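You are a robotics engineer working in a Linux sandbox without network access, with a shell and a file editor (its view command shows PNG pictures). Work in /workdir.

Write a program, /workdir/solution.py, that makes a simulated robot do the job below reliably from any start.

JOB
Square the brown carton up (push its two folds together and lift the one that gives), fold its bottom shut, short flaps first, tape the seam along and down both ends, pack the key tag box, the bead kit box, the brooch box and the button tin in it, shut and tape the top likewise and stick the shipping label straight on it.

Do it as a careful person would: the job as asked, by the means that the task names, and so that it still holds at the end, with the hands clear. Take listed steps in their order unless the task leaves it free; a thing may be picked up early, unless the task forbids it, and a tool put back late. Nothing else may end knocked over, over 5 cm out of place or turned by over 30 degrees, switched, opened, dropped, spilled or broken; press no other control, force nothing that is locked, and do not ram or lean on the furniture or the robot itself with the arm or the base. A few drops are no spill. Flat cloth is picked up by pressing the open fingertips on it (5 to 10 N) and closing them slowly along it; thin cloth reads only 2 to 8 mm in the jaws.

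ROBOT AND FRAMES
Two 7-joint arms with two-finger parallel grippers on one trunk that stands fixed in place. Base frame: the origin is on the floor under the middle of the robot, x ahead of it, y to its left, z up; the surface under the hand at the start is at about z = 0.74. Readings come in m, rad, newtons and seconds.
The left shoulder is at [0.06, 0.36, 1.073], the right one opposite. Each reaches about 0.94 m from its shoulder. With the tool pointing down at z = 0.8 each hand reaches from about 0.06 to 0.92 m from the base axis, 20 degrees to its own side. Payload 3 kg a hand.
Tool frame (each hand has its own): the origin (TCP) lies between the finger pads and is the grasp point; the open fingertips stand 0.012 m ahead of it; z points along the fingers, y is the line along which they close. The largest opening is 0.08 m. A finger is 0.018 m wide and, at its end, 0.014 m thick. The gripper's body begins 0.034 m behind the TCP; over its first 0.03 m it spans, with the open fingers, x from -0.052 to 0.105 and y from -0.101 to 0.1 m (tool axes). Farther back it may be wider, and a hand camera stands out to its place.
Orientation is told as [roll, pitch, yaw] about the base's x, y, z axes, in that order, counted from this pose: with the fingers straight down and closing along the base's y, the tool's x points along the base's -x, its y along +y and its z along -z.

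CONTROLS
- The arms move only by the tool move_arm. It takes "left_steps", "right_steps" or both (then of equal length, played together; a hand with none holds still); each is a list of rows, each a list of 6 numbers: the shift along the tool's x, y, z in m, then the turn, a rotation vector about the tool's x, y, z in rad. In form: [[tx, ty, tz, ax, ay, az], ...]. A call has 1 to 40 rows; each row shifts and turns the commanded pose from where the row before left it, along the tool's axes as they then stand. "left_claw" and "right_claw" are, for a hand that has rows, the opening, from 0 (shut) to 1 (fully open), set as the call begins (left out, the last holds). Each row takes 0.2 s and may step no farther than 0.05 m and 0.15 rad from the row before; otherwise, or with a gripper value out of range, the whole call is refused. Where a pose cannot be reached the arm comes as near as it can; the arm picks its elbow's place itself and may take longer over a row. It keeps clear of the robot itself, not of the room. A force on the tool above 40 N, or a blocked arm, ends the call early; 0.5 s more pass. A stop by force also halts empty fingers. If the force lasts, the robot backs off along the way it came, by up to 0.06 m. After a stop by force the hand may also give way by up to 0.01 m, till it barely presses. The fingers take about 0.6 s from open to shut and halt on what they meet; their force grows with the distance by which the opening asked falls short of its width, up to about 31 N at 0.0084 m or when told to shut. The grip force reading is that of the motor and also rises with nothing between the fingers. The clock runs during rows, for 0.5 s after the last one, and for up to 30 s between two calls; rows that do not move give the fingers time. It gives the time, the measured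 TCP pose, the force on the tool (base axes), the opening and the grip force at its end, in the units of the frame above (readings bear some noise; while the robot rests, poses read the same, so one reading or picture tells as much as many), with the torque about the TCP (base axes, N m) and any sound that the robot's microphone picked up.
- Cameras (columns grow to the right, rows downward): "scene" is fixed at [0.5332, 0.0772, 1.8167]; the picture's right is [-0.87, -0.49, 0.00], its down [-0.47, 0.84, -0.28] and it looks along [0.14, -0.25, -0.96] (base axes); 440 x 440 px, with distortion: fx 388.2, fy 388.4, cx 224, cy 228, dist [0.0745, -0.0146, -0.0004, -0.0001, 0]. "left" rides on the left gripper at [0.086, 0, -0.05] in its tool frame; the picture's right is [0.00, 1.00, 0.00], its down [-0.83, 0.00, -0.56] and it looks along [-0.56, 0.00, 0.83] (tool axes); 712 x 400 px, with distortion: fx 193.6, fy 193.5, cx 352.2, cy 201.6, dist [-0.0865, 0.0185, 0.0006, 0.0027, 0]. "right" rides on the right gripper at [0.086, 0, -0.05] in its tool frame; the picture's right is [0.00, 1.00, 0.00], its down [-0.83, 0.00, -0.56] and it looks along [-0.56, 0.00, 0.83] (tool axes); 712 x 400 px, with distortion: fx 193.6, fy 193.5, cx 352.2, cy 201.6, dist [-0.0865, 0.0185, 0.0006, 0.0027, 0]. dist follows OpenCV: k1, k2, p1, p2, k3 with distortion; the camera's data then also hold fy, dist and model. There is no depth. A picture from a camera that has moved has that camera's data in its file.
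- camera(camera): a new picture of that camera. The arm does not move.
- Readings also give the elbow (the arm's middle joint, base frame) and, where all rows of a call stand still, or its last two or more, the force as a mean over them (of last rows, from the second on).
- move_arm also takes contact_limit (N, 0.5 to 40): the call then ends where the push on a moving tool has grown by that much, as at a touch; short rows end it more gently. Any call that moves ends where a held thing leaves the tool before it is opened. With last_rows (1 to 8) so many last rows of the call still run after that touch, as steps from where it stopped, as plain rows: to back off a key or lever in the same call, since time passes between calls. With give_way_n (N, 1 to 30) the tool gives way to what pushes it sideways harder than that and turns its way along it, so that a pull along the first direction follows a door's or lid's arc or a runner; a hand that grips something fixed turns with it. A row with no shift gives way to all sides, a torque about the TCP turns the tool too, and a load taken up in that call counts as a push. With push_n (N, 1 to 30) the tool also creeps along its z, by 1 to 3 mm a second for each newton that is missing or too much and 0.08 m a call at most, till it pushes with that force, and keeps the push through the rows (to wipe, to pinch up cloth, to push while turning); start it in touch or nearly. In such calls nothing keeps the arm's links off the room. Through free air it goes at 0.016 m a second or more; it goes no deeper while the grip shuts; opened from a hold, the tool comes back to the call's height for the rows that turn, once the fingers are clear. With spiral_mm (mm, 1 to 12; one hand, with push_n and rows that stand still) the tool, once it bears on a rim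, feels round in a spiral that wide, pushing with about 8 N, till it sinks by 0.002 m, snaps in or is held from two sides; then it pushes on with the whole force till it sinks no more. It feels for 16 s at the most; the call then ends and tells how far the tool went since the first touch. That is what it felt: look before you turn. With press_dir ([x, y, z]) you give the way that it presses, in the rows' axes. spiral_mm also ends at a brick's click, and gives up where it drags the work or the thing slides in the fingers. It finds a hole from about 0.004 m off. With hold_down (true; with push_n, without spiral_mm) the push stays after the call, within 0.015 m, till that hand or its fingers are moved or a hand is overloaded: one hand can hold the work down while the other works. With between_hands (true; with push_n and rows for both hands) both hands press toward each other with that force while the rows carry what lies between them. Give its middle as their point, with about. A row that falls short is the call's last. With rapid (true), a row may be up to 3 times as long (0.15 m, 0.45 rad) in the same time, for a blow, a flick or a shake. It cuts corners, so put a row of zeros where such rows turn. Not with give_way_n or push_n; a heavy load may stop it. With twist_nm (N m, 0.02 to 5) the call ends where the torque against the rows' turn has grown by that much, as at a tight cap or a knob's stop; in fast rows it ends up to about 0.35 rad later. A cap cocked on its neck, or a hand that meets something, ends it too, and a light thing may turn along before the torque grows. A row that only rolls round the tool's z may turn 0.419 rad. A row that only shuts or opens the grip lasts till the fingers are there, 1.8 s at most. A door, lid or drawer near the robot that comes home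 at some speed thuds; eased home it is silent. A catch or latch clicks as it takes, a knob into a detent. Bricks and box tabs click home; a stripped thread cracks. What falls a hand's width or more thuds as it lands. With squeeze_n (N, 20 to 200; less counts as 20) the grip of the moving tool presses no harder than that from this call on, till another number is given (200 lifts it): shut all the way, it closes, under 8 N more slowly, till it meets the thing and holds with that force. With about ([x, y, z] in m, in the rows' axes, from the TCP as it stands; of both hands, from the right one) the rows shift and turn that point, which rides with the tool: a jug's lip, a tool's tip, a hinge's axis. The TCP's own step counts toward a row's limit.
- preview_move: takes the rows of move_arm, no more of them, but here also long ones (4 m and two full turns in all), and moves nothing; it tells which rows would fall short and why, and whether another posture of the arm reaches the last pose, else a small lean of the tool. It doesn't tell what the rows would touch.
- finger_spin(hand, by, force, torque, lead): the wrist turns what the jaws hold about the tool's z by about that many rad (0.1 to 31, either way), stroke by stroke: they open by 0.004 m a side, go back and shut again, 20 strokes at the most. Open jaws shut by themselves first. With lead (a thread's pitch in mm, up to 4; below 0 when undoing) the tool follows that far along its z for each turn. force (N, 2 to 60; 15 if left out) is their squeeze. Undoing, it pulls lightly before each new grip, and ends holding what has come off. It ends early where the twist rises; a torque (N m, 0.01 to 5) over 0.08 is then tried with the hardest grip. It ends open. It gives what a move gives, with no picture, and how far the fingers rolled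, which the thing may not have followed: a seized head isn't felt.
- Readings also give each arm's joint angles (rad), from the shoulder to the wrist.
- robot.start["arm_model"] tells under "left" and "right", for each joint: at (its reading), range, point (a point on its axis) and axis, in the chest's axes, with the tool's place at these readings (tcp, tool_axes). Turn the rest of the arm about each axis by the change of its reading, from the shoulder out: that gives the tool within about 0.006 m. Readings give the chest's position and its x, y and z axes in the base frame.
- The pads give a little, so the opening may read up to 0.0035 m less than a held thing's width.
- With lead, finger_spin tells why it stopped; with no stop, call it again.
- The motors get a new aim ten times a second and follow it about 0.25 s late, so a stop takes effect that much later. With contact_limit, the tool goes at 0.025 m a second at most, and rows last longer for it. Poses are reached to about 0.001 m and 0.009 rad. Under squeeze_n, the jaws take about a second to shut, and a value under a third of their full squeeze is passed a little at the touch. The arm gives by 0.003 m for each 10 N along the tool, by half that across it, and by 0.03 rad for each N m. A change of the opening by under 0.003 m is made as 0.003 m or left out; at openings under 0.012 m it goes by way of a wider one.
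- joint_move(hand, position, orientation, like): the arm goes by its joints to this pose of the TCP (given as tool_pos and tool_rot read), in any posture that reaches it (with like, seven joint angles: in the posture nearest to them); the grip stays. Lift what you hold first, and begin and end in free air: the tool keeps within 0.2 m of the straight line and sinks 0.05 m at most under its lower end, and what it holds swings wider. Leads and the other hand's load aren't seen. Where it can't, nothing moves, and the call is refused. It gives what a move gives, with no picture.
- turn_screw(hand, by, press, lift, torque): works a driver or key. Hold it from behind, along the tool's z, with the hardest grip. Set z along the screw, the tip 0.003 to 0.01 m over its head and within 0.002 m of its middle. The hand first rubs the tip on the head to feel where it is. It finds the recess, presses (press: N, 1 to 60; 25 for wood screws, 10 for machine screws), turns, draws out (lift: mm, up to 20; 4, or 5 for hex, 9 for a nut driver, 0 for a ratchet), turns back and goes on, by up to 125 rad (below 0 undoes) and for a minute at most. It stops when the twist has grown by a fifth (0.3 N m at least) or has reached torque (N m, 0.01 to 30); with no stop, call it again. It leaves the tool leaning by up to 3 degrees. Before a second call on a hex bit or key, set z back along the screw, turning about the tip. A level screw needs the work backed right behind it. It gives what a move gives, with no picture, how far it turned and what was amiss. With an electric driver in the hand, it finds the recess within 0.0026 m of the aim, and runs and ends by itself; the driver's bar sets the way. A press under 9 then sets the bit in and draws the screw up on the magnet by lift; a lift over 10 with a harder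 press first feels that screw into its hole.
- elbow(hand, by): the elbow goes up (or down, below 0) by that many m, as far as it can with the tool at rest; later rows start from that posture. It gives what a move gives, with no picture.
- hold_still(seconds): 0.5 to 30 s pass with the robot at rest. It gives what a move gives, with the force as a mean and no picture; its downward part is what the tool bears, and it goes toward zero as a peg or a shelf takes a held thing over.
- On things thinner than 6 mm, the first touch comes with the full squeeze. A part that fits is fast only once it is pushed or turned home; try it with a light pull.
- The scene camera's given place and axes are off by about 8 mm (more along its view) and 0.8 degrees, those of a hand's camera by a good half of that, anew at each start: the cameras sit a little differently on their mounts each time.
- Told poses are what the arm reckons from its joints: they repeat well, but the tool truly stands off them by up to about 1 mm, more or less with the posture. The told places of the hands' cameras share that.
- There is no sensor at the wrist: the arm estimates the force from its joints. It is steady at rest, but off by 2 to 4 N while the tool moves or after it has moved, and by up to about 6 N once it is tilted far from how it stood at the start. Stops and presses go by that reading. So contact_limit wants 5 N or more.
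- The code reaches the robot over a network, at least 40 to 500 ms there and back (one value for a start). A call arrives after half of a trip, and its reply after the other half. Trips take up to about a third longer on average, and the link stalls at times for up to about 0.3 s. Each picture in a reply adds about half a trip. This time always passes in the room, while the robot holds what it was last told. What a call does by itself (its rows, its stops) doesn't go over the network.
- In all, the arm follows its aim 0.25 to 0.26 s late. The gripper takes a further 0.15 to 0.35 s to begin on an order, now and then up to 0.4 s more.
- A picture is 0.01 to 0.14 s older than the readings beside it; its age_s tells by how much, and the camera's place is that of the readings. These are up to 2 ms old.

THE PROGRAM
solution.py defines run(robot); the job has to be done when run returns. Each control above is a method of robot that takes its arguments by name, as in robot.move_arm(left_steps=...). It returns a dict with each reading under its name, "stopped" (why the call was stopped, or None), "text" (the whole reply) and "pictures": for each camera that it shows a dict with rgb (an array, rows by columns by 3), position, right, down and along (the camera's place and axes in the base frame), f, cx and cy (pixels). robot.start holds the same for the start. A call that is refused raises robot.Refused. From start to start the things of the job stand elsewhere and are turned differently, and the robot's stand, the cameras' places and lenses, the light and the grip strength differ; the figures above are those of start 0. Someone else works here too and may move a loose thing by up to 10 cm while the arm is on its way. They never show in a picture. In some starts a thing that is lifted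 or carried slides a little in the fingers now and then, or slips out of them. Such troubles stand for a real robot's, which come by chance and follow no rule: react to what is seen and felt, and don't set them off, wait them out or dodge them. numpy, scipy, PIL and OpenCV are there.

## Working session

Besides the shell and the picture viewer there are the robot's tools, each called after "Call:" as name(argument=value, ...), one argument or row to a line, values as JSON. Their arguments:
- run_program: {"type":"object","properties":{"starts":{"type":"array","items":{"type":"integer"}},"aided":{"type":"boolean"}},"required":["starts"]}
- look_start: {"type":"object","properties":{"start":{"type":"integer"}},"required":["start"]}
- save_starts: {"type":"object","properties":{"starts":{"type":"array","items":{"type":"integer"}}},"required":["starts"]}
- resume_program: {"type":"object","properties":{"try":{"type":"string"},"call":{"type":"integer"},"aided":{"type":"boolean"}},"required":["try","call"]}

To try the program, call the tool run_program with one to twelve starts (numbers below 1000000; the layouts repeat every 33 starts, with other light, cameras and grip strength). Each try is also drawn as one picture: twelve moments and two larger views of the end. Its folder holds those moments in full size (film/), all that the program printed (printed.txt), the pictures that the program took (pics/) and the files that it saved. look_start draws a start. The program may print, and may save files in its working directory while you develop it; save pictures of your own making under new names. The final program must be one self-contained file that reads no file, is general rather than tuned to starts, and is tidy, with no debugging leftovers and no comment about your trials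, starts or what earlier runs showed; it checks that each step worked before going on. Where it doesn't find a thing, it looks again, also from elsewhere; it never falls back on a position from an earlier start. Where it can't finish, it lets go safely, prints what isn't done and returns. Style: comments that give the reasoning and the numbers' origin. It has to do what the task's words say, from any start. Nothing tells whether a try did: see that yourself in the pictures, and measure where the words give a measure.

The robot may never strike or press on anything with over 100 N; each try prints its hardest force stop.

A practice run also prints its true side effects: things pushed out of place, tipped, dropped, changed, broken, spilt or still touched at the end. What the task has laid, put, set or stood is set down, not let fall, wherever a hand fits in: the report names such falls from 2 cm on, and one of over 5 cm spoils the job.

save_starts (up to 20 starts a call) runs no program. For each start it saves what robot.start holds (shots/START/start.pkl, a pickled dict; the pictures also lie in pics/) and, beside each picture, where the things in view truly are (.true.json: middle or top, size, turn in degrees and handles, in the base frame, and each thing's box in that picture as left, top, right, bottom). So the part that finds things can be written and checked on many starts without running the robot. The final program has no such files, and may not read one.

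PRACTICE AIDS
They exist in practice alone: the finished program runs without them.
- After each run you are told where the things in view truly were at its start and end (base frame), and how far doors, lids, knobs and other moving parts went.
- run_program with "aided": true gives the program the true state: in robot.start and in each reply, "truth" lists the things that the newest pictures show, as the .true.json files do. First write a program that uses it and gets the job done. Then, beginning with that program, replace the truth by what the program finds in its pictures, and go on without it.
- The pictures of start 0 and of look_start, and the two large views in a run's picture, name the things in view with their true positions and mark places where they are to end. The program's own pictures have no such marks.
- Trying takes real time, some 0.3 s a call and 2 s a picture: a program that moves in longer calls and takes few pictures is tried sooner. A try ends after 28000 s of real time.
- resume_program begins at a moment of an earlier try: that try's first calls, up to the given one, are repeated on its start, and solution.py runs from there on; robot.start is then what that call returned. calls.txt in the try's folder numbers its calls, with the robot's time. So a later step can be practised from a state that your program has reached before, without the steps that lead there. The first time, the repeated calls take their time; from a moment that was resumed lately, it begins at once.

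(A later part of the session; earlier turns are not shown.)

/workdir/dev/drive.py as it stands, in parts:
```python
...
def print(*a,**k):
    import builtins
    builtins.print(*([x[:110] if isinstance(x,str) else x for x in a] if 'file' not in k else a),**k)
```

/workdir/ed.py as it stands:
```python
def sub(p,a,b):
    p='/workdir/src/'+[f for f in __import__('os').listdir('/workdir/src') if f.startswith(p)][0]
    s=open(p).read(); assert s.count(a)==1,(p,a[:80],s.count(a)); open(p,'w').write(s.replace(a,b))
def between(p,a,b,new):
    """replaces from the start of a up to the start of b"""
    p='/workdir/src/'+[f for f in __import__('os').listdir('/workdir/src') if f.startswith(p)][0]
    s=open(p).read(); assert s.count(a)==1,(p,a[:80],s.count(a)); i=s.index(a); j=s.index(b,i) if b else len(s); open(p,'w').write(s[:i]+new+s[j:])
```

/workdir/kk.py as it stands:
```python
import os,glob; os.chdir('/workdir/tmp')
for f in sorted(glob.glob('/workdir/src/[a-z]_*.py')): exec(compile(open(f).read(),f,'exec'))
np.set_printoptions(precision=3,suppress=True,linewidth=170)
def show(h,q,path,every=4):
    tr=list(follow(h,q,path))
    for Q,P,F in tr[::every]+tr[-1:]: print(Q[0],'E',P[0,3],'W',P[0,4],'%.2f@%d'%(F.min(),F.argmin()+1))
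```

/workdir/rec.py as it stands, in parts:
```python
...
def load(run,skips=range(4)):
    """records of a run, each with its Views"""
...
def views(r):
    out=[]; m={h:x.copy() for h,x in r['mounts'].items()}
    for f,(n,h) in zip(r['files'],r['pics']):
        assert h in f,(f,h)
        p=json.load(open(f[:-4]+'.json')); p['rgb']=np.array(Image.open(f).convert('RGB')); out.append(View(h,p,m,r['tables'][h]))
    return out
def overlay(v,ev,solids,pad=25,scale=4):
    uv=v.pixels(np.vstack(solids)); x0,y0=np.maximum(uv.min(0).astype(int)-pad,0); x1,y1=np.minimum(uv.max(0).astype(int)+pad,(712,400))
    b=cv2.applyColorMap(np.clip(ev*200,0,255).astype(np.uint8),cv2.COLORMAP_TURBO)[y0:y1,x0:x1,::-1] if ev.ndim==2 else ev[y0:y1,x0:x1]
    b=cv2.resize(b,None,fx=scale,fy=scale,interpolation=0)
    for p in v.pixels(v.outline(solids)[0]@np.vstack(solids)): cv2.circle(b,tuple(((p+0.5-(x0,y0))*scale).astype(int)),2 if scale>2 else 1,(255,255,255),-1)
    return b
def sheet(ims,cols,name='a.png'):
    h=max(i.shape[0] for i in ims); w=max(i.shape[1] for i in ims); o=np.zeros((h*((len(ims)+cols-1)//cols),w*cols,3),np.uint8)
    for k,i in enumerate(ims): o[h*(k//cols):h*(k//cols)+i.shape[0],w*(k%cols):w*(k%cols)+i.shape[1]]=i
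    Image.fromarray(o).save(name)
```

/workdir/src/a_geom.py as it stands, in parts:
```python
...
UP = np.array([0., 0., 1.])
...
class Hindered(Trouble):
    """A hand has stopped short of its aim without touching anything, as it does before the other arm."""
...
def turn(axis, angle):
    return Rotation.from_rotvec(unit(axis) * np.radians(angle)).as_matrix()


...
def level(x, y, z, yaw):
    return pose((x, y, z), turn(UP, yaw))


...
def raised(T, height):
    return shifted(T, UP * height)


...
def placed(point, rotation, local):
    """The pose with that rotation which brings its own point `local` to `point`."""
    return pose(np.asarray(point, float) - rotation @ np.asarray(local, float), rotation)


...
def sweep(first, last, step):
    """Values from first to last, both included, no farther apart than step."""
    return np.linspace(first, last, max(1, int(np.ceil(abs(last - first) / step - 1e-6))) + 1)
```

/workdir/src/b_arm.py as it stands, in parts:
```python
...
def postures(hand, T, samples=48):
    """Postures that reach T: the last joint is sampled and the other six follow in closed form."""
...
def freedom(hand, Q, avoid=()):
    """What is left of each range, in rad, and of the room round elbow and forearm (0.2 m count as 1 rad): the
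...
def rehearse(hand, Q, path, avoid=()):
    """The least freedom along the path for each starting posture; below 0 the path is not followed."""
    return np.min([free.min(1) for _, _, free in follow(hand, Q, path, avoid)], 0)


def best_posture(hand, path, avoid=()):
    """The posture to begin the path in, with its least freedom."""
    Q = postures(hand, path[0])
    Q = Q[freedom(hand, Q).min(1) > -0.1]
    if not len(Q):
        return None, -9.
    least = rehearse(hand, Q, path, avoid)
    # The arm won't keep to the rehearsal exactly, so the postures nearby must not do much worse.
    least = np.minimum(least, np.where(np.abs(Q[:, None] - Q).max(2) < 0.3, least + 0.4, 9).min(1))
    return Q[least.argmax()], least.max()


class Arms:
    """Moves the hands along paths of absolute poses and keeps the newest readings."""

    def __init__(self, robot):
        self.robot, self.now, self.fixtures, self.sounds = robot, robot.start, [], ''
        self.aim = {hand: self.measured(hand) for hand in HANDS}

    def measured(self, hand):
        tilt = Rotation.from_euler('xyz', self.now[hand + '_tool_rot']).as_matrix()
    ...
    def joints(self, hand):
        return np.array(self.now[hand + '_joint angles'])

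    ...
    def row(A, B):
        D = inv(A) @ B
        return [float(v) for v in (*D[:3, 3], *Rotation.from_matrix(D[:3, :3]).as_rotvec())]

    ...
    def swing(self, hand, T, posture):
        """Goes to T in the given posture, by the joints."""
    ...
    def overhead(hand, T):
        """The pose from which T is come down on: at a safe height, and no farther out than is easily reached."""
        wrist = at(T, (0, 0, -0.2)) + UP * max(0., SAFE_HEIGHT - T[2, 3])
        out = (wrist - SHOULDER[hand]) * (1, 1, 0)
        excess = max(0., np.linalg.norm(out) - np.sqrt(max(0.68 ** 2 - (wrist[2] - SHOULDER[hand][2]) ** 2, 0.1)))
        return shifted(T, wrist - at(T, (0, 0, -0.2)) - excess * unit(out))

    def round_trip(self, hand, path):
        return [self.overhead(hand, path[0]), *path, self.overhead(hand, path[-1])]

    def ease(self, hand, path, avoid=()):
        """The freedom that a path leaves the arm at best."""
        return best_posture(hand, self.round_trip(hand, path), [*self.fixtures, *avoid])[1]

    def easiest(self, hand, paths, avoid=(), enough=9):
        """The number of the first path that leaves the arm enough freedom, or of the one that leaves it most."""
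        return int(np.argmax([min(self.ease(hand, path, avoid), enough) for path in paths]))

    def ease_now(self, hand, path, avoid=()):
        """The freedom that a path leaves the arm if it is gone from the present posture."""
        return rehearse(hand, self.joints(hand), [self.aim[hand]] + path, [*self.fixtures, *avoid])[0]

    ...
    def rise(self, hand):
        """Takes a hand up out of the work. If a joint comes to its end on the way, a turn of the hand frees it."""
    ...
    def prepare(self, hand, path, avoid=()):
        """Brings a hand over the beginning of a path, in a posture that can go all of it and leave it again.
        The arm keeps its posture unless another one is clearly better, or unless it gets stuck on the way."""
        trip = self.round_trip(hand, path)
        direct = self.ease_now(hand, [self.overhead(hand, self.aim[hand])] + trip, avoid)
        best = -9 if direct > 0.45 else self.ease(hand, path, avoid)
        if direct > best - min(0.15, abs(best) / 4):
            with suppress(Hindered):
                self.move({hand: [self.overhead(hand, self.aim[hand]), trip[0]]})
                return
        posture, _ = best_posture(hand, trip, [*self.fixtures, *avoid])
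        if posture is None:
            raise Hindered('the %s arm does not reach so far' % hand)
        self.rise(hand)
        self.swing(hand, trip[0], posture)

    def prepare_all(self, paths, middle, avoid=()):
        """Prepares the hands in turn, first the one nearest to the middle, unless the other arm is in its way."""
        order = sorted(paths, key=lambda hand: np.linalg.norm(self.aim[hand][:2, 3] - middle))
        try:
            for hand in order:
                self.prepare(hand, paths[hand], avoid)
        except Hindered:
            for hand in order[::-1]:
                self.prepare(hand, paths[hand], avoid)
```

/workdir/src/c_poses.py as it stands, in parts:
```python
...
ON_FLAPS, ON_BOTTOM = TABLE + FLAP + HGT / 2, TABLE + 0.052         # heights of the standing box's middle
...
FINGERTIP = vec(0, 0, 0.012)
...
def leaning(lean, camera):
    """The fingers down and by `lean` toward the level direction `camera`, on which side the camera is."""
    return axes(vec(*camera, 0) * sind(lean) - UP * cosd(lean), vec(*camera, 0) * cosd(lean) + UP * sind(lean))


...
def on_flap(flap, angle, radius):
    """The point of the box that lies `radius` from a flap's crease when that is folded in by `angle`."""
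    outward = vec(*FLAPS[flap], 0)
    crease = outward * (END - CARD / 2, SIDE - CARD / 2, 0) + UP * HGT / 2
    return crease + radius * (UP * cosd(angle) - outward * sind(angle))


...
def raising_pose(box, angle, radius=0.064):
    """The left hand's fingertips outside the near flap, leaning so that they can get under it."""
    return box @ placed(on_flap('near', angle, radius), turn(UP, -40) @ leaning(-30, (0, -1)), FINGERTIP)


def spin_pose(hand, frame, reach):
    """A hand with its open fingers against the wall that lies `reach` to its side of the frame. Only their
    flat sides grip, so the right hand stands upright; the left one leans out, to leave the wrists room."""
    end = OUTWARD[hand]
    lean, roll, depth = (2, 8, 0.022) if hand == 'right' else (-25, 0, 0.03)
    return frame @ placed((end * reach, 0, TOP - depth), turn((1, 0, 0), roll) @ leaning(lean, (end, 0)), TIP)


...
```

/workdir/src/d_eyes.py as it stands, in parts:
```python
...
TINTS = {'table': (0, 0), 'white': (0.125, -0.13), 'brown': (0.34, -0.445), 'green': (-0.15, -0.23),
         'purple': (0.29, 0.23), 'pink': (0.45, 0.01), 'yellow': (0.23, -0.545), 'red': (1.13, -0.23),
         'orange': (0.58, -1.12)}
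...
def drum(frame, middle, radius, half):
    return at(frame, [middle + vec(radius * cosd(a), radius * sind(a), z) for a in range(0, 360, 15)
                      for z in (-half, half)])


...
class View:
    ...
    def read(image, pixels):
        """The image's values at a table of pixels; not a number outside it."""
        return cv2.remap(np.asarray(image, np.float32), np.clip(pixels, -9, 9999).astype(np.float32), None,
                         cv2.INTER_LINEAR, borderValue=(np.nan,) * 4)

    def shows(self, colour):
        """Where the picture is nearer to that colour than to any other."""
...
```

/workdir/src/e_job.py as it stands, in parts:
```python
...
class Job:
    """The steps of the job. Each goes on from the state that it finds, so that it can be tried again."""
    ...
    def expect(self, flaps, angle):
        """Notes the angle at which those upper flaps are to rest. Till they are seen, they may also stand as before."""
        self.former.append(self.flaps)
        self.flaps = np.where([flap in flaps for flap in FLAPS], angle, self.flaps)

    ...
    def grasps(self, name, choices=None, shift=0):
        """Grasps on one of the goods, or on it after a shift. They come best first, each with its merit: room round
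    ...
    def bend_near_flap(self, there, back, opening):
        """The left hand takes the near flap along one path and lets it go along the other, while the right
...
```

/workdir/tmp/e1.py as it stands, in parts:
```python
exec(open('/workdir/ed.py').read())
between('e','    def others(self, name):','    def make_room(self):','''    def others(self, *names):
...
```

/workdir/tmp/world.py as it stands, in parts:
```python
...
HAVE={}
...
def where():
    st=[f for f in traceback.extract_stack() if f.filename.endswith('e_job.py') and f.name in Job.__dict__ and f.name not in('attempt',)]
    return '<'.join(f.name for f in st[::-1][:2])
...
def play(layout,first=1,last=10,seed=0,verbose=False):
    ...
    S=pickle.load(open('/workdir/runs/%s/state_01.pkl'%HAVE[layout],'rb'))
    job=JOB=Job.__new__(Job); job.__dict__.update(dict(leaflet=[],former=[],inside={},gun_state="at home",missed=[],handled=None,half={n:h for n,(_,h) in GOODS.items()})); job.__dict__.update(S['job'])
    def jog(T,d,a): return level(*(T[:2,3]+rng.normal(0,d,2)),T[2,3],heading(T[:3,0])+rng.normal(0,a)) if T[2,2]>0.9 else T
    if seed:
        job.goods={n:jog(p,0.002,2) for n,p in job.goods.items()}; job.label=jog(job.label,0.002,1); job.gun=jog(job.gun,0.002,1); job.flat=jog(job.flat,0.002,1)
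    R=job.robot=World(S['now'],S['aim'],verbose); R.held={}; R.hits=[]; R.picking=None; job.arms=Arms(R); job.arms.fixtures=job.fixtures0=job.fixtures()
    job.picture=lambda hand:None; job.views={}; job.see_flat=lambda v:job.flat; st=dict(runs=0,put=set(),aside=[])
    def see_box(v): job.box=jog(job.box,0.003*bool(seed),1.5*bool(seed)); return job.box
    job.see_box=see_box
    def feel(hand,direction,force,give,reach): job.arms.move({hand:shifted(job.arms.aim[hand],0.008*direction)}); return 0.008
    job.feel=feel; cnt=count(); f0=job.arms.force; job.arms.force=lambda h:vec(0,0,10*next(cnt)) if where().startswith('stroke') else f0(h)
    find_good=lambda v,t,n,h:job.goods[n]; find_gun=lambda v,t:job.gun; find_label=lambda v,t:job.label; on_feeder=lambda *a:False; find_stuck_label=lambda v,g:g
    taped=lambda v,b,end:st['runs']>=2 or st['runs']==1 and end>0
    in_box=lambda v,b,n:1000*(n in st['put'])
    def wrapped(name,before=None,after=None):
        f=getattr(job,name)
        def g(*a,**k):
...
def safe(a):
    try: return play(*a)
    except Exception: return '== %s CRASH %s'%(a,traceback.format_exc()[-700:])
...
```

```bash
cd /workdir; grep -h -B3 -A4 REFUSED runs/1[12][0-9]_*/log.txt runs/130_*/log.txt | cut -c1-220 | tail -90; grep -c REFUSED runs/1[12][0-9]_*/log.txt runs/130_*/log.txt | grep -v ":0"
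```

```text
#349 t758  R [0.618 -0.216 0.927] F[-6.1 -0.3 16.8] w0.0699 
#350 t759  R [0.618 -0.216 0.927] F[-6.6 -0.3 19.1] w0.0699 
#351 t760  L [0.424 0.33 1.16] F[1.8 -2 0.4] w0.0800 
  REFUSED joint_move it found no way there; nothing moved
FAILED packing Hindered('the left arm finds no way') swing:327 < prepare:360 < bend_near_flap:1675 < pack:1689 < watched:1964
  TRUTH#353  bbf=90 btf=-0 bw=90 fbf=90 ftf=1 lbf=90 ltf=0 lw=90 rtf=0 carton [0.534, -0.105, 0.792] yaw 94.0 tilt 90
#354 t763  R [0.618 -0.216 0.927] F[-0.9 0.7 -0.8] w0.0800 
#355 t765  R [0.62 -0.227 1.005] F[-0.1 -0.8 -1.8] w0.0800 
--
#369 t786  R [0.619 -0.216 0.927] F[-5.9 -0.9 18.3] w0.0699 
#370 t787  R [0.619 -0.216 0.927] F[-6.7 -0.9 20.6] w0.0699 
#371 t789  L [0.425 0.33 1.16] F[0.5 -0.9 1.4] w0.0800 
  REFUSED joint_move it found no way there; nothing moved
FAILED packing Hindered('the left arm finds no way') swing:327 < prepare:360 < bend_near_flap:1675 < pack:1689 < watched:1964
  TRUTH#373  bbf=90 btf=-0 bw=90 fbf=90 ftf=1 lbf=90 ltf=0 lw=90 rtf=0 carton [0.535, -0.105, 0.793] yaw 94.0 tilt 90
#374 t792  R [0.619 -0.216 0.927] F[-0.7 -0.2 -1.8] w0.0800 
#375 t794  R [0.619 -0.228 1.005] F[0.2 -1.1 -1.3] w0.0800 
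--
#388 t814  R [0.62 -0.216 0.927] F[-3.5 -1.2 12.4] w0.0698 
#389 t816  R [0.62 -0.216 0.927] F[-5.3 -1.3 18.7] w0.0698 
#390 t817  L [0.424 0.33 1.16] F[-0.8 -2.7 1.8] w0.0800 
  REFUSED joint_move it found no way there; nothing moved
FAILED packing Hindered('the left arm finds no way') swing:327 < prepare:360 < bend_near_flap:1675 < pack:1689 < watched:1964
  TRUTH#392  bbf=90 btf=-0 bw=90 fbf=90 ftf=1 lbf=90 ltf=-0 lw=90 rbf=90 rtf=0 carton [0.535, -0.105, 0.792] yaw 94.0 tilt 90
GAVE UP
--
  INHAND#667 after [0.8 0.9 -1.2] tilt 90 told 90.0
#668 t1534  R [0.648 -0.316 1.079] F[-0.2 -1.9 -5.8] w0.0221 q[-1.25 1.23 1.59 1.73 2.85 -0.57 -3.39] 
#669 t1535  R [0.647 -0.316 1.089] F[-0.6 -1.1 -7] w0.0221 q[-1.25 1.21 1.6 1.74 2.85 -0.57 -3.36] 
  REFUSED joint_move it found no way there; nothing moved
FAILED taping the top Hindered('the right arm finds no way') swing:327 < prepare:376 < put_gun:1647 < tape:1583 < watched:2042
  TRUTH#671  btf=90 bw=90 ftf=90 lbf=90 ltf=90 lw=90 rtf=90 rw=90 carton [0.438, -0.153, 0.792] yaw 126.0 tilt 90 gun [0.639, -0.303, 1.048] yaw 126.0 tilt 90
#672 t1537  R [0.645 -0.316 1.1] F[-0.5 -1.3 -6.2] w0.0221 q[-1.27 1.2 1.62 1.74 2.85 -0.56 -3.35] 
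#673 t1538  L [0.444 -0.035 0.859] F[-3 4.2 11.8] w0.0794 q[2.4 -1.35 -1.86 2.39 -2.4 0.71 -1.99] 
--
#82 t153  L [0.54 0.066 1.1] F[0 -0.2 -2] w0.0798 q[0.34 0.02 0.21 1.96 -0 1.15 -0.96] 
#83 t156 joint_move L [0.439 -0.157 1.1] F[0.8 -0.5 0.1] w0.0798 q[-0.06 1.25 1.81 1.55 -1.25 1.81 -3.05] 
#84 t159  R [0.561 -0.349 1.1] F[-0.1 0.3 -0.8] w0.0798 q[-1.64 0.71 1.9 2.13 -0.68 1.34 -1.09] 
  REFUSED joint_move it found no way there; nothing moved
#86 t160  R [0.561 -0.349 1.1] F[0.6 0.9 -0.2] w0.0798 q[-1.64 0.7 1.9 2.13 -0.68 1.34 -1.09] 
  REFUSED joint_move it found no way there; nothing moved
FAILED squaring the carton up Hindered('the right arm finds no way') swing:327 < prepare:387 < prepare_all:397 < approach:1151 < square_up:1427
  TRUTH#88  bbf=0 btf=0 bw=174 fbf=0 lbf=0 lw=6 rbf=-0 rtf=-0 rw=6 carton [0.546, -0.075, 0.742] yaw -87.0 tilt 0
#89 t161  L [0.439 -0.157 1.1] F[0.9 -0.4 0.2] w0.0798 q[-0.06 1.25 1.81 1.55 -1.24 1.81 -3.05] 
#90 t164 joint_move L [0.539 0.067 1.1] F[1.7 1.2 0.2] w0.0798 q[-0.88 0.31 1.55 1.95 -0.33 1.2 -0.74] 
--
#95 t170  L [0.539 0.066 1.1] F[0.6 1.5 0.5] w0.0798 q[-0.89 0.29 1.54 1.96 -0.3 1.19 -0.75] 
#96 t174 joint_move L [0.438 -0.157 1.1] F[1 0.2 0] w0.0798 q[0.29 0.35 0.76 1.63 -0.25 1.26 -3.52] 
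#97 t176  R [0.56 -0.35 1.1] F[0.2 1.3 -0.8] w0.0798 q[-1.65 0.7 1.91 2.13 -0.66 1.34 -1.09] 
  REFUSED joint_move it found no way there; nothing moved
#99 t177  R [0.56 -0.349 1.1] F[-0.2 1.4 -0.2] w0.0798 q[-1.65 0.69 1.91 2.13 -0.66 1.34 -1.09] 
  REFUSED joint_move it found no way there; nothing moved
FAILED squaring the carton up Hindered('the right arm finds no way') swing:327 < prepare:387 < prepare_all:397 < approach:1151 < square_up:1427
  TRUTH#101  bbf=0 btf=0 bw=174 fbf=0 lbf=0 lw=6 rbf=-0 rtf=-0 rw=6 carton [0.546, -0.075, 0.742] yaw -87.0 tilt 0
GAVE UP
--
#117 t260  L [0.591 0.038 1.038] F[-0.2 4.7 -0.7] w0.0351 q[-0.24 0.28 0.56 2.15 1.62 1.09 0.75] R [0.609 -0.294 1.038] F[-3 2.1 -2.6] w0.0348 q[-1.06 0.49 0.91 2.03 0.98 1.39 0.87] 
#118 t266  L [0.455 0.02 1.179] F[1.6 2.9 -1.1] w0.0351 q[-0.07 -0.41 0.67 2.22 0.46 0.96 -0.58] 
#119 t267  R [0.609 -0.294 1.1] F[-4.2 0.5 -3.1] w0.0348 q[-1.11 0.37 0.95 2.01 1.04 1.49 0.95] 
  REFUSED joint_move it found no way there; nothing moved
#121 t268  R [0.609 -0.294 1.1] F[-4.3 0.3 -1.5] w0.0348 q[-1.11 0.37 0.95 2.01 1.04 1.49 0.94] 
#122 t273 joint_move R [0.455 -0.28 1.18] F[-2.8 0.7 -1.3] w0.0348 q[1.17 -1.01 -0.79 2.45 -0.55 1.2 -0.28] 
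#123 t274  L [0.454 0.019 1.18] F[-0.4 1.8 -1.2] w0.0351 q[-0.07 -0.41 0.67 2.21 0.46 0.96 -0.58] 
#124 t275  L [0.454 0.019 1.18] F[-0.4 1.8 -1.2] w0.0797 q[-0.07 -0.41 0.67 2.21 0.46 0.96 -0.58] R [0.455 -0.28 1.18] F[-3 0.8 -1.4] w0.0797 q[1.17 -1.01 -0.79 2.45 -0.55 1.2 -0.28] 
--
#361 t813  L [0.62 -0.042 0.966] F[1.9 1.1 -1.2] w0.0605 q[-0.28 0.9 1.08 1.57 -0.38 1.07 -1.39] R [0.501 -0.214 0.98] F[-0.7 -0.9 -0.1] w0.0599 q[1.72 -0.57 -1.33 2.44 -0.85 1.01 -0.02] 
#362 t816  R [0.56 -0.312 1.18] F[-1.7 0.5 -3.9] w0.0599 q[1.65 -1.07 -1.14 2 -0.66 1.49 -0.9] 
#363 t817  L [0.581 -0.02 1.099] F[1.6 0.7 -1.8] w0.0605 q[-0.47 0.67 1.28 1.64 -0.22 1.23 -1.38] 
  REFUSED joint_move it found no way there; nothing moved
#365 t818  L [0.581 -0.02 1.099] F[1.2 0.4 -1.3] w0.0605 q[-0.47 0.67 1.28 1.64 -0.22 1.23 -1.38] 
#366 t823 joint_move L [0.455 0.02 1.18] F[0.6 2.2 1.3] w0.0605 q[1.91 -0.68 -1 2.2 -0.64 1.04 0.2] 
#367 t824  R [0.56 -0.313 1.18] F[-3 -0.2 -1.6] w0.0599 q[1.65 -1.07 -1.14 2 -0.66 1.49 -0.89] 
#368 t825  L [0.455 0.02 1.18] F[0.6 2.3 1.3] w0.0799 q[1.91 -0.68 -1 2.2 -0.64 1.04 0.2] R [0.56 -0.313 1.18] F[-3 -0.2 -1.7] w0.0799 q[1.65 -1.07 -1.14 2 -0.66 1.49 -0.89] 
--
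#277 t613  R [0.557 -0.293 1.181] F[0.7 -0.2 -0.4] w0.0801 q[-0 -0.21 0.01 2.04 0.36 1.32 -1.64] 
#278 t618 joint_move R [0.745 -0.524 1.1] F[0.1 0.1 -1.4] w0.0801 q[0.62 0.56 -1.14 1.67 1.03 1.08 1.85] 
#279 t619  L [0.455 0.04 1.18] F[-0.6 1.9 1.8] w0.0796 q[0.02 -0.42 0.56 2.26 0.43 0.96 -0.59] 
  REFUSED joint_move it found no way there; nothing moved
FAILED taping the bottom Hindered('the left arm finds no way') swing:328 < prepare:388 < tape:1694 < watched:2157
  TRUTH#281  bbf=90 bw=91 fbf=90 lbf=90 lw=89 rbf=90 rtf=0 rw=89 carton [0.621, -0.064, 0.866] yaw 128.0 tilt 90 gun [0.775, -0.489, 0.769] yaw 27.0 tilt 0
#282 t621  L [0.451 0.042 1.18] F[1.3 1.8 0.9] w0.0796 q[0.02 -0.44 0.55 2.27 0.44 0.96 -0.59] 
#283 t622  R [0.745 -0.524 1.1] F[0.3 0.5 -1.4] w0.0801 q[0.62 0.56 -1.14 1.67 1.03 1.08 1.85] 
runs/115_start24/log.txt:3
runs/120_start11/log.txt:1
runs/121_start8/log.txt:4
runs/129_start14/log.txt:2
runs/130_start29/log.txt:1
```

```bash
cd /workdir; grep -n "best_posture" -r src dev/*.py tmp/world.py tmp/mock.py | cut -c1-150; python3 - <<'EOF'
exec(open('/workdir/ed.py').read())
between('b','def best_posture(','class Arms:','''def rated_postures(hand, path, avoid=()):
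    """The postures that the path can be begun in, and the least freedom that it leaves each of them."""
    Q = postures(hand, path[0])
    Q = Q[freedom(hand, Q).min(1) > -0.1]
    if not len(Q):
        return Q, np.zeros(0)
    least = rehearse(hand, Q, path, avoid)
    # The arm won't keep to the rehearsal exactly, so the postures nearby must not do much worse.
    return Q, np.minimum(least, np.where(np.abs(Q[:, None] - Q).max(2) < 0.3, least + 0.4, 9).min(1))


''')
sub('b',"return best_posture(hand, self.round_trip(hand, path), [*self.fixtures, *avoid])[1]","return rated_postures(hand, self.round_trip(hand, path), [*self.fixtures, *avoid])[1].max(initial=-9)")
between('b','''        posture, _ = best_posture(''','''    def prepare_all''','''        Q, merits = rated_postures(hand, trip, [*self.fixtures, *avoid])
        if not len(Q):
            raise Hindered('the %s arm does not reach so far' % hand)
        self.rise(hand)
        for _ in range(3):      # the robot may find no way; then a posture that is almost as good has its turn
            posture = Q[merits.argmax()]
            with suppress(Hindered):
                return self.swing(hand, trip[0], posture)
            merits = merits - abs(merits.max()) / 2 * (np.abs(Q - posture).max(1) < 1)
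        raise Hindered('the %s arm finds no way' % hand)

''')
EOF
cd tmp; cat > merit.py <<'EOF'
exec(open('/workdir/tmp/world.py').read().split("if __name__")[0])
_bg=Job.best_grasp; M=[]
def bg(self,name,choices,onward):
    r=_bg(self,name,choices,onward); M.append((name[:3],'P' if choices else 'A',round(float(r[0]),4))); return r
Job.best_grasp=bg
def one(l):
    M.clear(); r=safe((l,1,7,0)); return r+'\n     merits '+str(sorted(set(m for m in M if m[2]<0.002)))
if __name__=='__main__':
    from multiprocessing import Pool
    for r in Pool(2).imap(one,sorted(HAVE)): print(r,flush=True)
EOF
time python3 merit.py > merit.txt; grep -v "merits \[\]" merit.txt | cut -c1-170
```

```text
src/b_arm.py:105:def best_posture(hand, path, avoid=()):
src/b_arm.py:210:        return best_posture(hand, self.round_trip(hand, path), [*self.fixtures, *avoid])[1]
src/b_arm.py:250:        posture, _ = best_posture(hand, trip, [*self.fixtures, *avoid])
dev/ph.py:57:    b.move({h:b.overhead(h,b.aim[h])}); b.swing(h,T,best_posture(h,[T,T])[0])
dev/plan.py:52:def best_posture(h,path):
== 0/0 site [ 0.62 -0.11] but(0.62,0.24) bea(0.67,0.32) key(0.74,0.20) bro(0.77,0.30)  (22s)
== 1/0 site [ 0.6 -0.1] key(0.71,0.22) bro(0.63,0.32) bea(0.54,0.26)  (21s)
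== 2/0 site [ 0.62 -0.11] but(0.74,0.20) key(0.74,0.30) bro(0.79,0.40)  (19s)
     pick<put_aside l/feeder 0.002
     merits [('bro', 'P', -1.0)]
== 3/0 site [ 0.57 -0.09] bea(0.64,0.28) key(0.57,0.36) but(0.74,0.32)  (21s)
== 4/0 site [ 0.54 -0.09] but(0.65,0.22) key(0.48,0.26) bea(0.58,0.30) bro(0.76,0.20)  (22s)
== 5/0 site [ 0.61 -0.06] key(0.57,0.30) bea(0.77,0.26)  (19s)
== 6/0 site [ 0.59 -0.11] but(0.49,0.24) key(0.70,0.22) bro(0.58,0.24) bea(0.51,0.34)  (21s)
== 7/0 site [ 0.52 -0.12] but(0.54,0.40) key(0.52,0.22)  (20s)
     pick<put_in l/feeder 0.002
     take_hold<pick l/feeder 0.002
     merits [('bro', 'P', 0.001)]
== 8/0 site [ 0.55 -0.14] but(0.67,0.20) key(0.51,0.30)  (19s)
== (9, 1, 7, 0) CRASH 
                  for azimuth in (-20, 35, 90)], self.table)
  File "/workdir/src/d_eyes.py", line 309, in find_fallen_good
    score = np.array([patches(views, colour, z, half[1]) - patches(views, colour, z, 0.15) for z in heights])
                      ~~~~~~~^^^^^^^^^^^^^^^^^^^^^^^^^^^
  File "/workdir/src/d_eyes.py", line 244, in patches
    return ndimage.gaussian_filter(share_of(views, [colour], height), 0.4 * size / CELL)
                                   ~~~~~~~~^^^^^^^^^^^^^^^^^^^^^^^^^
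  File "/workdir/src/d_eyes.py", line 196, in share_of
    pixels = view.pixels(np.insert(GRID, 2, height, 2))
             ^^^^^^^^^^^
AttributeError: 'NoneType' object has no attribute 'pixels'

     merits [('bro', 'A', -1.0)]
== 10/0 site [ 0.61 -0.1 ] but(0.71,0.22) key(0.61,0.26) bea(0.49,0.22) bro(0.77,0.30)  (22s)
== 11/0 site [ 0.5  -0.11] bea(0.48,0.30) key(0.55,0.38) bro(0.58,0.26)  (20s)
     roll<turn_over l/feeder 0.003
     pick<put_in l/button tin 0.001
     merits [('bea', 'P', 0.0001), ('bro', 'P', -0.0038)]
== 12/0 site [ 0.62 -0.11] key(0.67,0.26) but(0.74,0.34)  (19s)
== 13/0 site [ 0.55 -0.11] but(0.60,0.24) bro(0.48,0.24) bea(0.68,0.24) key(0.71,0.22)  (21s)
     pick<put_aside l/feeder 0.002
     merits [('key', 'A', -0.0021), ('key', 'P', -1.0)]
== 14/0 site [ 0.56 -0.13] key(0.48,0.22) bea(0.58,0.22) but(0.68,0.22) bro(0.76,0.28)  (22s)
== 15/0 site [ 0.62 -0.11] bea(0.57,0.24) key(0.67,0.30) but(0.79,0.30)  (21s)
== 16/0 site [ 0.59 -0.11] bea(0.70,0.22) key(0.64,0.32) bro(0.77,0.30)  (20s)
     pick<put_aside l/feeder 0.002
     merits [('bro', 'A', -0.0003)]
== 17/0 site [ 0.53 -0.2 ] key(0.52,0.26) but(0.79,0.30) bro(0.51,0.16)  (21s)
     merits [('bro', 'P', -1.0)]
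== 18/0 site [ 0.55 -0.09] bro(0.55,0.34) key(0.64,0.38) bea(0.49,0.26)  (21s)
     look<seek gap body/crank 0.018
     drag<make_room l/feeder -0.004
== 19/0 site [ 0.6  -0.11] but(0.73,0.20) bea(0.54,0.24) key(0.64,0.24) bro(0.61,0.34)  (21s)
== 20/0 site [ 0.55 -0.11] but(0.65,0.22) bro(0.74,0.28) bea(0.60,0.32)  (20s)
== 21/0 site [ 0.62 -0.11] but(0.68,0.32) key(0.57,0.32)  (19s)
== 22/0 site [ 0.58 -0.11] bro(0.70,0.20) key(0.52,0.24) bea(0.63,0.28) but(0.76,0.28)  (22s)
== 23/0 site [ 0.54 -0.15] but(0.60,0.38) bea(0.52,0.20)  (20s)
     roll<turn_over l/feeder 0.003
== 24/0 site [ 0.62 -0.11] but(0.67,0.26) bea(0.55,0.34)  (19s)
== 25/0 site [ 0.62 -0.11] but(0.79,0.32) bro(0.74,0.20) bea(0.59,0.24) key(0.70,0.30)  (21s)
== 26/0 site [ 0.62 -0.11] bro(0.74,0.20) key(0.55,0.24) bea(0.65,0.24) but(0.76,0.30)  (21s)
== 27/0 site [ 0.52 -0.08] but(0.67,0.36) key(0.52,0.40)  (19s)
     bend_near_flap<pack l free(6) -0.054
== 28/0 site [ 0.62 -0.11] but(0.58,0.22) bro(0.74,0.20) key(0.67,0.28) bea(0.79,0.30)  (21s)
     square_up gap j6/j6 0.019
== 29/0 site [ 0.56 -0.11] but(0.74,0.26) key(0.55,0.30) bea(0.67,0.34)  (21s)
== 30/0 site [ 0.59 -0.11] but(0.59,0.24) key(0.70,0.22) bro(0.67,0.32)  (20s)
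== 31/0 site [ 0.56 -0.11] but(0.50,0.24) bro(0.59,0.24) key(0.68,0.20) bea(0.76,0.28)  (22s)
== 32/0 site [ 0.57 -0.13] but(0.67,0.32) bea(0.49,0.22) key(0.52,0.32)  (20s)
real	5m35.508s
user	10m57.227s
sys	0m0.611s
```

```bash
cd /workdir/tmp; sed -i 's/    job.see_box=see_box$/    job.see_box=see_box; job.settle=lambda:setattr(job,"handled",None)/' world.py; cat > t4.py <<'EOF'
exec(open('/workdir/tmp/world.py').read().split("if __name__")[0])
_r=Job.rake
def rake(self,hand,path,avoid=()):
    print('rake',np.round(path[1][:3,3],3),'z',np.round(path[1][:3,2],2),'way',np.round(path[-1][:2,3]-path[1][:2,3],3),'merit',[round(m,4) for m,g in self.grasps(self.handled)[:3]]); self.robot.picking=self.handled; _r(self,hand,path,avoid)
Job.rake=rake
print(play(9,1,7,0))
_p=Arms.prepare
def prep(self,hand,path,avoid=()):
    if 'bend' in where():
        trip=self.round_trip(hand,path); print(where(),hand,'direct %.2f best %.2f'%(self.ease_now(hand,[self.overhead(hand,self.aim[hand])]+trip,avoid),self.ease(hand,path,avoid)),np.round(self.joints(hand),2))
    _p(self,hand,path,avoid)
    if 'bend' in where(): print('   ->',np.round(self.joints(hand),2))
Arms.prepare=prep
print(play(27,1,7,0))
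EOF
python3 t4.py
```

```text
rake [0.679 0.137 0.804] z [-0.  0. -1.] way [-0.066  0.024] merit [np.float64(-0.0054), np.float64(-0.0063), np.float64(-0.0067)]
== 9/0 site [ 0.57 -0.09] but(0.48,0.26) bea(0.67,0.24) bro(0.70,0.34)  (21s)
     rake<draw_out l/feeder 0.000
retire<bend_near_flap left direct 0.06 best 0.32 [-1.29  0.96  2.12  2.48 -0.92  1.05  0.37]
   -> [-0.39 -1.08  0.14  2.72  0.47  1.41 -1.33]
bend_near_flap<pack right direct 0.00 best 0.54 [ 0.39 -0.72 -0.1   2.72  0.19  0.87 -0.76]
   -> [-1.36  1.11  1.91  2.24 -0.76  1.24 -0.72]
bend_near_flap<pack left direct -0.56 best 0.50 [-0.39 -1.08  0.14  2.72  0.47  1.41 -1.33]
   -> [-0.77  0.51  1.75  2.02 -0.52  1.26  1.22]
retire<bend_near_flap left direct -0.11 best 0.32 [-0.51  0.5   1.39  2.36 -0.71  0.82  1.44]
   -> [-0.39 -1.08  0.14  2.72  0.47  1.41 -1.33]
retire<bend_near_flap left direct -0.06 best 0.32 [-0.41  0.98  1.53  1.82 -1.    1.4   0.39]
   -> [-0.39 -1.08  0.14  2.72  0.47  1.41 -1.33]
bend_near_flap<pack right direct 0.39 best 0.56 [ 0.38 -1.19 -0.74  2.56 -0.39  1.44 -0.97]
   -> [-1.36  1.11  1.91  2.24 -0.76  1.24 -0.72]
bend_near_flap<pack left direct -0.47 best -0.06 [-0.39 -1.08  0.14  2.72  0.47  1.41 -1.33]
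   -> [ 1.11 -0.29 -0.07  2.47 -0.45  0.51  0.74]
retire<bend_near_flap left direct 0.06 best 0.32 [ 0.88  0.05  0.03  2.49 -0.95  0.16  1.17]
   -> [-0.39 -1.08  0.14  2.72  0.47  1.41 -1.33]
== 27/0 site [ 0.52 -0.08] but(0.67,0.36) key(0.52,0.40)  (20s)
     bend_near_flap<pack l free(6) -0.054
```

```bash
cd /workdir/tmp; grep -n "STEP 7" -A200 ../runs/118_start27/log.txt | grep -B14 "STEP 8" | cut -c1-200; cat > t4.py <<'EOF'
exec(open('/workdir/kk.py').read())
A=Arms.__new__(Arms); A.fixtures=[]
def rp(box,angle,radius=0.064,yaw=-40,lean=-30):
    return box @ placed(on_flap('near', angle, radius), turn(UP, yaw) @ leaning(lean, (0, -1)), FINGERTIP)
for site in ((0.5,-0.11),(0.5,-0.06),(0.52,-0.08),(0.53,-0.2),(0.55,-0.09),(0.62,-0.11)):
    box=level(*site,ON_BOTTOM,-87); row=[]
    for yaw,lean in ((-40,-30),(-50,-30),(-60,-30),(-30,-30),(-20,-30),(-40,-25),(-50,-25),(-40,-20),(-60,-35)):
        angles=sweep(-102,10,10); under=rp(box,angles[0],0.11,yaw,lean)
        path=[raised(under,0.12),under]+[rp(box,a,0.064,yaw,lean) for a in angles]+[rp(box,a,0.064,yaw,lean) for a in sweep(10,-40,10)]+[rp(box,-40,0.13,yaw,lean)]
        row.append('%.2f'%A.ease('left',path))
    print(site,*row)
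EOF
python3 t4.py
```

```text
463-#457 t1052 joint_move L [0.34 -0.083 1.1] F[-3.3 -0.5 0.4] w0.0800 q[-0.69 0.96 1.98 2.37 -1.36 1.18 1.23] 
464-#458 t1054  L [0.339 -0.083 0.937] F[-1.9 1.1 1.2] w0.0450 
465-#459 t1063  L [0.408 -0.081 0.905] F[-5 -1.5 0.7] w0.0000 
466-#460 t1070  L [0.453 -0.078 0.917] F[-9.8 4.9 4.4] w0.0000 
467-#461 t1073  L [0.36 -0.083 0.953] F[-3.4 -0.1 0.7] w0.0000 
468-#462 t1075  L [0.36 -0.082 1.1] F[-3.8 -0.1 2.3] w0.0000 
469-#463 t1080 joint_move L [0.335 0.35 1.16] F[-1.9 -0.7 1.1] w0.0000 q[-0.39 -1.08 0.14 2.72 0.46 1.41 -1.33] 
470-#464 t1082  L [0.335 0.35 1.16] F[-2 -0.6 1.1] w0.0800 
471-#465 t1084  R [0.529 -0.196 0.969] F[1.1 -1.5 -0.9] w0.0701 
472-#466 t1086  R [0.42 -0.23 1.106] F[1.2 -0.8 0.4] w0.0701 
473-#467 t1087  L [0.335 0.35 1.16] F[-0.6 -0.6 1] w0.0800 
474-#468 t1092 joint_move L [0.42 0.07 1.107] F[-2.1 0 0.7] w0.0800 q[1.81 -0.9 -1.01 2.48 -0.86 1.01 0.33] 
475-#469 t1093  L [0.42 0.07 1.107] F[-2 0.1 0.7] w0.0800 R [0.42 -0.23 1.106] F[1.3 -1.9 0] w0.0800 
476-  SEE#471 box at [0.542 -0.08 -95.26] skew -1 flaps [5 5 0 -18] e 0.1 0.3 -1.1 s0.52 true z0.792 [1 0 -0 -18] walls [90 90 90]
477-STEP 8 folding the top call 471 t1093 site [0.52 -0.08]
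(0.5, -0.11) 0.05 -0.22 -0.06 0.01 -0.06 -0.02 0.19 0.17 0.22
(0.5, -0.06) -0.11 0.20 -1.42 0.04 -0.04 -0.05 0.23 0.20 -0.52
(0.52, -0.08) -0.06 0.27 0.33 0.12 0.04 0.22 0.13 0.28 -1.72
(0.53, -0.2) 0.22 0.30 0.34 0.16 0.16 0.29 0.31 0.32 0.30
(0.55, -0.09) 0.31 0.04 0.38 0.08 0.06 0.27 0.40 0.37 0.44
(0.62, -0.11) 0.52 0.64 0.69 0.39 0.22 0.61 0.64 0.62 0.67
```

```bash
cd /workdir; python3 - <<'EOF'
exec(open('/workdir/ed.py').read())
between('c','def raising_pose(','def spin_pose(','''def raising_paths(box, rest, yaw):
    """The left hand's ways up with the near flap, from the angle at which that rests, and back. The fingers lean
    so that they can get under it."""
    def outside(angle, radius=0.064):
        return box @ placed(on_flap('near', angle, radius), turn(UP, yaw) @ leaning(-30, (0, -1)), FINGERTIP)
    under = outside(rest - 30, 0.11)
    return ([raised(under, 0.12), under] + [outside(angle) for angle in sweep(rest - 30, 10, 10)],
            [outside(angle) for angle in sweep(10, -40, 10)] + [outside(-40, 0.13)])


''')
between('e','''            angles = sweep(self.flaps[3] - 30, 10, 10)''','''            if self.flaps[3] < -35:
                raise''','''            ways = [raising_paths(self.box, self.flaps[3], yaw) for yaw in (-40, -50, -30)]
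            self.expect(['near'], -17)
            self.bend_near_flap(*ways[self.arms.easiest('left', [up + back for up, back in ways], enough=0.15)], 0)
''')
EOF
grep -h "fallen button" runs/12[2-8]_*/log.txt runs/130_*/log.txt| cut -c1-170; grep -l "fallen button tin NONE" runs/*/log.txt; cat dev/gd.py; cd tmp; python3 world.py 1 7 0,1 27 11 7
```

```text
  SEE#260 fallen button tin [0.625 0.374 0.751] x [0.47 -0.63 0.62] z [0.33 0.77 0.54] s0.94 true ([0.601, 0.316, 0.788], -1.0, 0)
  SEE#271 fallen button tin [0.6 0.317 0.787] x [1 0.03 -0.06] z [0.06 -0.09 0.99] s0.91 true ([0.601, 0.316, 0.788], -1.0, 0)
  SEE#287 fallen button tin NONE s0.00 true ([0.573, 0.41, 0.754], 35.0, 180)
  SEE#297 fallen button tin NONE s0.00 true ([0.573, 0.41, 0.754], 35.0, 180)
  SEE#308 fallen button tin NONE s0.00 true ([0.573, 0.41, 0.754], 35.0, 180)
  SEE#318 fallen button tin [0.659 -0.31 0.837] x [0.2 0.09 0.97] z [-0.8 -0.55 0.22] s1.00 true ([0.573, 0.41, 0.754], 35.0, 180)
  SEE#329 fallen button tin NONE s0.19 true ([0.573, 0.41, 0.754], 35.0, 180)
  SEE#341 fallen button tin NONE s0.00 true ([0.573, 0.41, 0.754], 35.0, 180)
  SEE#352 fallen button tin NONE s0.00 true ([0.573, 0.41, 0.754], 35.0, 180)
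  SEE#362 fallen button tin NONE s0.00 true ([0.573, 0.41, 0.754], 35.0, 180)
  SEE#372 fallen button tin NONE s0.00 true ([0.573, 0.41, 0.754], 35.0, 180)
  SEE#382 fallen button tin NONE s0.00 true ([0.573, 0.41, 0.754], 35.0, 180)
  SEE#392 fallen button tin NONE s0.00 true ([0.573, 0.41, 0.754], 35.0, 180)
  SEE#402 fallen button tin NONE s0.00 true ([0.573, 0.41, 0.754], 35.0, 180)
  SEE#424 fallen button tin NONE s0.00 true ([0.573, 0.41, 0.754], 35.0, 180)
  SEE#434 fallen button tin NONE s0.00 true ([0.573, 0.41, 0.754], 35.0, 180)
  SEE#444 fallen button tin NONE s0.00 true ([0.573, 0.41, 0.754], 35.0, 180)
  SEE#454 fallen button tin NONE s0.00 true ([0.573, 0.41, 0.754], 35.0, 180)
  SEE#464 fallen button tin NONE s0.00 true ([0.573, 0.41, 0.754], 35.0, 180)
  SEE#474 fallen button tin NONE s0.00 true ([0.573, 0.41, 0.754], 35.0, 180)
  SEE#486 fallen button tin NONE s0.00 true ([0.573, 0.41, 0.754], 35.0, 180)
  SEE#496 fallen button tin NONE s0.00 true ([0.573, 0.41, 0.754], 35.0, 180)
  SEE#506 fallen button tin NONE s0.00 true ([0.573, 0.41, 0.754], 35.0, 180)
  SEE#516 fallen button tin NONE s0.00 true ([0.573, 0.41, 0.754], 35.0, 180)
  SEE#526 fallen button tin NONE s0.00 true ([0.573, 0.41, 0.754], 35.0, 180)
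  SEE#536 fallen button tin NONE s0.00 true ([0.573, 0.41, 0.754], 35.0, 180)
  SEE#43 fallen button tin [0.526 0.053 0.751] x [0.82 0.57 -0.07] z [0.14 -0.09 0.99] s0.79 true ([0.527, 0.053, 0.754], -127.0, 0)
  SEE#38 fallen button tin [0.806 -0.058 0.753] x [0.81 -0.58 -0.1] z [0.08 -0.06 0.99] s0.97 true ([0.807, -0.06, 0.754], -152.0, 0)
  SEE#73 fallen button tin [0.806 -0.058 0.753] x [1 0.02 -0.08] z [0.08 -0.06 0.99] s0.96 true ([0.807, -0.06, 0.754], -152.0, 0)
  SEE#42 fallen button tin [0.503 0.215 0.749] x [0.75 0.65 -0.1] z [0.18 -0.05 0.98] s0.76 true ([0.504, 0.217, 0.754], -173.0, 0)
  SEE#498 fallen button tin [0.646 0.213 0.751] x [0.31 0.95 0.05] z [0.11 -0.09 0.99] s0.88 true ([0.646, 0.214, 0.754], 118.0, 0)
  SEE#531 fallen button tin [0.574 0.067 0.758] x [0.99 0.02 -0.16] z [0.16 0.01 0.99] s0.78 true ([0.577, 0.068, 0.754], 98.0, 0)
  SEE#542 fallen button tin [0.576 0.066 0.753] x [0.3 0.95 -0.01] z [0.15 -0.04 0.99] s0.79 true ([0.577, 0.068, 0.754], 98.0, 0)
runs/128_start14/log.txt
def recover(job):
    for _ in range(2):
        try:
            job.let_go(); job.settle(); log('SETTLED',{n[:4]:P.truth[n]['tilt'] for n in GOODS}); return True
        except Trouble as e:
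            log('FAILED settle',repr(e)[:120],' < '.join('%s:%d'%(f.name,f.lineno) for f in traceback.extract_tb(e.__traceback__)[::-1][:5]))
    log('GAVE UP'); return False
def run(robot):
    job,S=restore(robot); arms=job.arms
    arms.now=P.hold_still(seconds=0.5); arms.aim={h:arms.measured(h) for h in HANDS}
    job.handled='brooch box'; job.goods['brooch box']=level(0.62,0.15,0.756,90); job.goods['key tag box']=level(0.585,0.048,0.754,12)
    if not recover(job): return
    for name,other,off,height,tilt,lean in GD:
        log('DROP',name,other,off,height,tilt,lean)
        try:
            grasp=job.pick(name,None,lambda g:[])
            T=arms.aim['left']; p=job.goods[other][:3,3]+(*off,0); p[2]=TABLE+height
            goal=pose(p,T[:3,:3]@turn((1,0,0),tilt)@turn((0,1,0),lean))
            arms.move({'left':[raised(T,0.05),raised(goal,0.04),goal]},step=0.03)
            arms.grip({'left':0.08}); P.hold_still(seconds=1)
        except Trouble as e: log('FAILED drop',repr(e)[:100])
        job.handled=name
        if not recover(job) and name!='button tin': return
    log('DONE')
GD=[('bead kit box','key tag box',(0.0,0.03),0.1,10,0),('key tag box','brooch box',(-0.02,0.09),0.16,35,0),
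    ('bead kit box','brooch box',(-0.03,0.14),0.13,0,-60),('brooch box','key tag box',(0.02,-0.02),0.2,0,20),('button tin','bead kit box',(0.0,0.028),0.11,0,0),('button tin','key tag box',(0.0,-0.028),0.11,0,0)]
== 27/0 site [ 0.52 -0.08] but(0.67,0.36) key(0.52,0.40)  (20s)
== 27/1 site [ 0.52 -0.08] but(0.65,0.36) key(0.52,0.40)  (20s)
== 11/0 site [ 0.5  -0.11] bea(0.48,0.30) key(0.55,0.38) bro(0.58,0.26)  (21s)
     roll<turn_over l/feeder 0.003
     pick<put_in l/button tin 0.001
== 11/1 site [ 0.5  -0.11] bea(0.48,0.30) key(0.55,0.38) bea(0.48,0.30) bro(0.58,0.26)  (22s)
     tape l free(1) 0.061
     roll<turn_over l/feeder 0.003
     pick<put_in l/button tin -0.000
== 7/0 site [ 0.52 -0.12] but(0.54,0.40) key(0.52,0.22)  (20s)
     pick<put_in l/feeder 0.002
     take_hold<pick l/feeder 0.002
== 7/1 site [ 0.52 -0.12] but(0.54,0.40) key(0.52,0.22)  (21s)
     pick<put_in l/feeder 0.002
     take_hold<pick l/feeder 0.002
```

```bash
cd /workdir; cat > tmp/t3.py <<'EOF'
exec(open('/workdir/rec.py').read())
ims=[]
R=[r for r in load('128_start14') if r['name']=='find_fallen_good' and r['args'][1]=='button tin' and r['truth'].get('button tin',{}).get('tilt')==180]
for r in R[:1]+R[2:3]:
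    t=r['truth']['button tin']; G=level(*t['centre'],0)
    for v,f in zip(views(r),r['files']):
        im=np.array(Image.open(f).convert('RGB')); S=[drum(G,0,0.0255,0.014)]
        cls=np.argmax([v.shows(n) for n in TINTS],0)/7
        try: ims+=[overlay(v,im,S,scale=3),overlay(v,cls,S,scale=3),overlay(v,v.light/2,S,scale=3)]
        except Exception as e: print(e)
sheet(ims,6)
EOF
cd tmp; python3 t3.py
```

```text
(no output)
```

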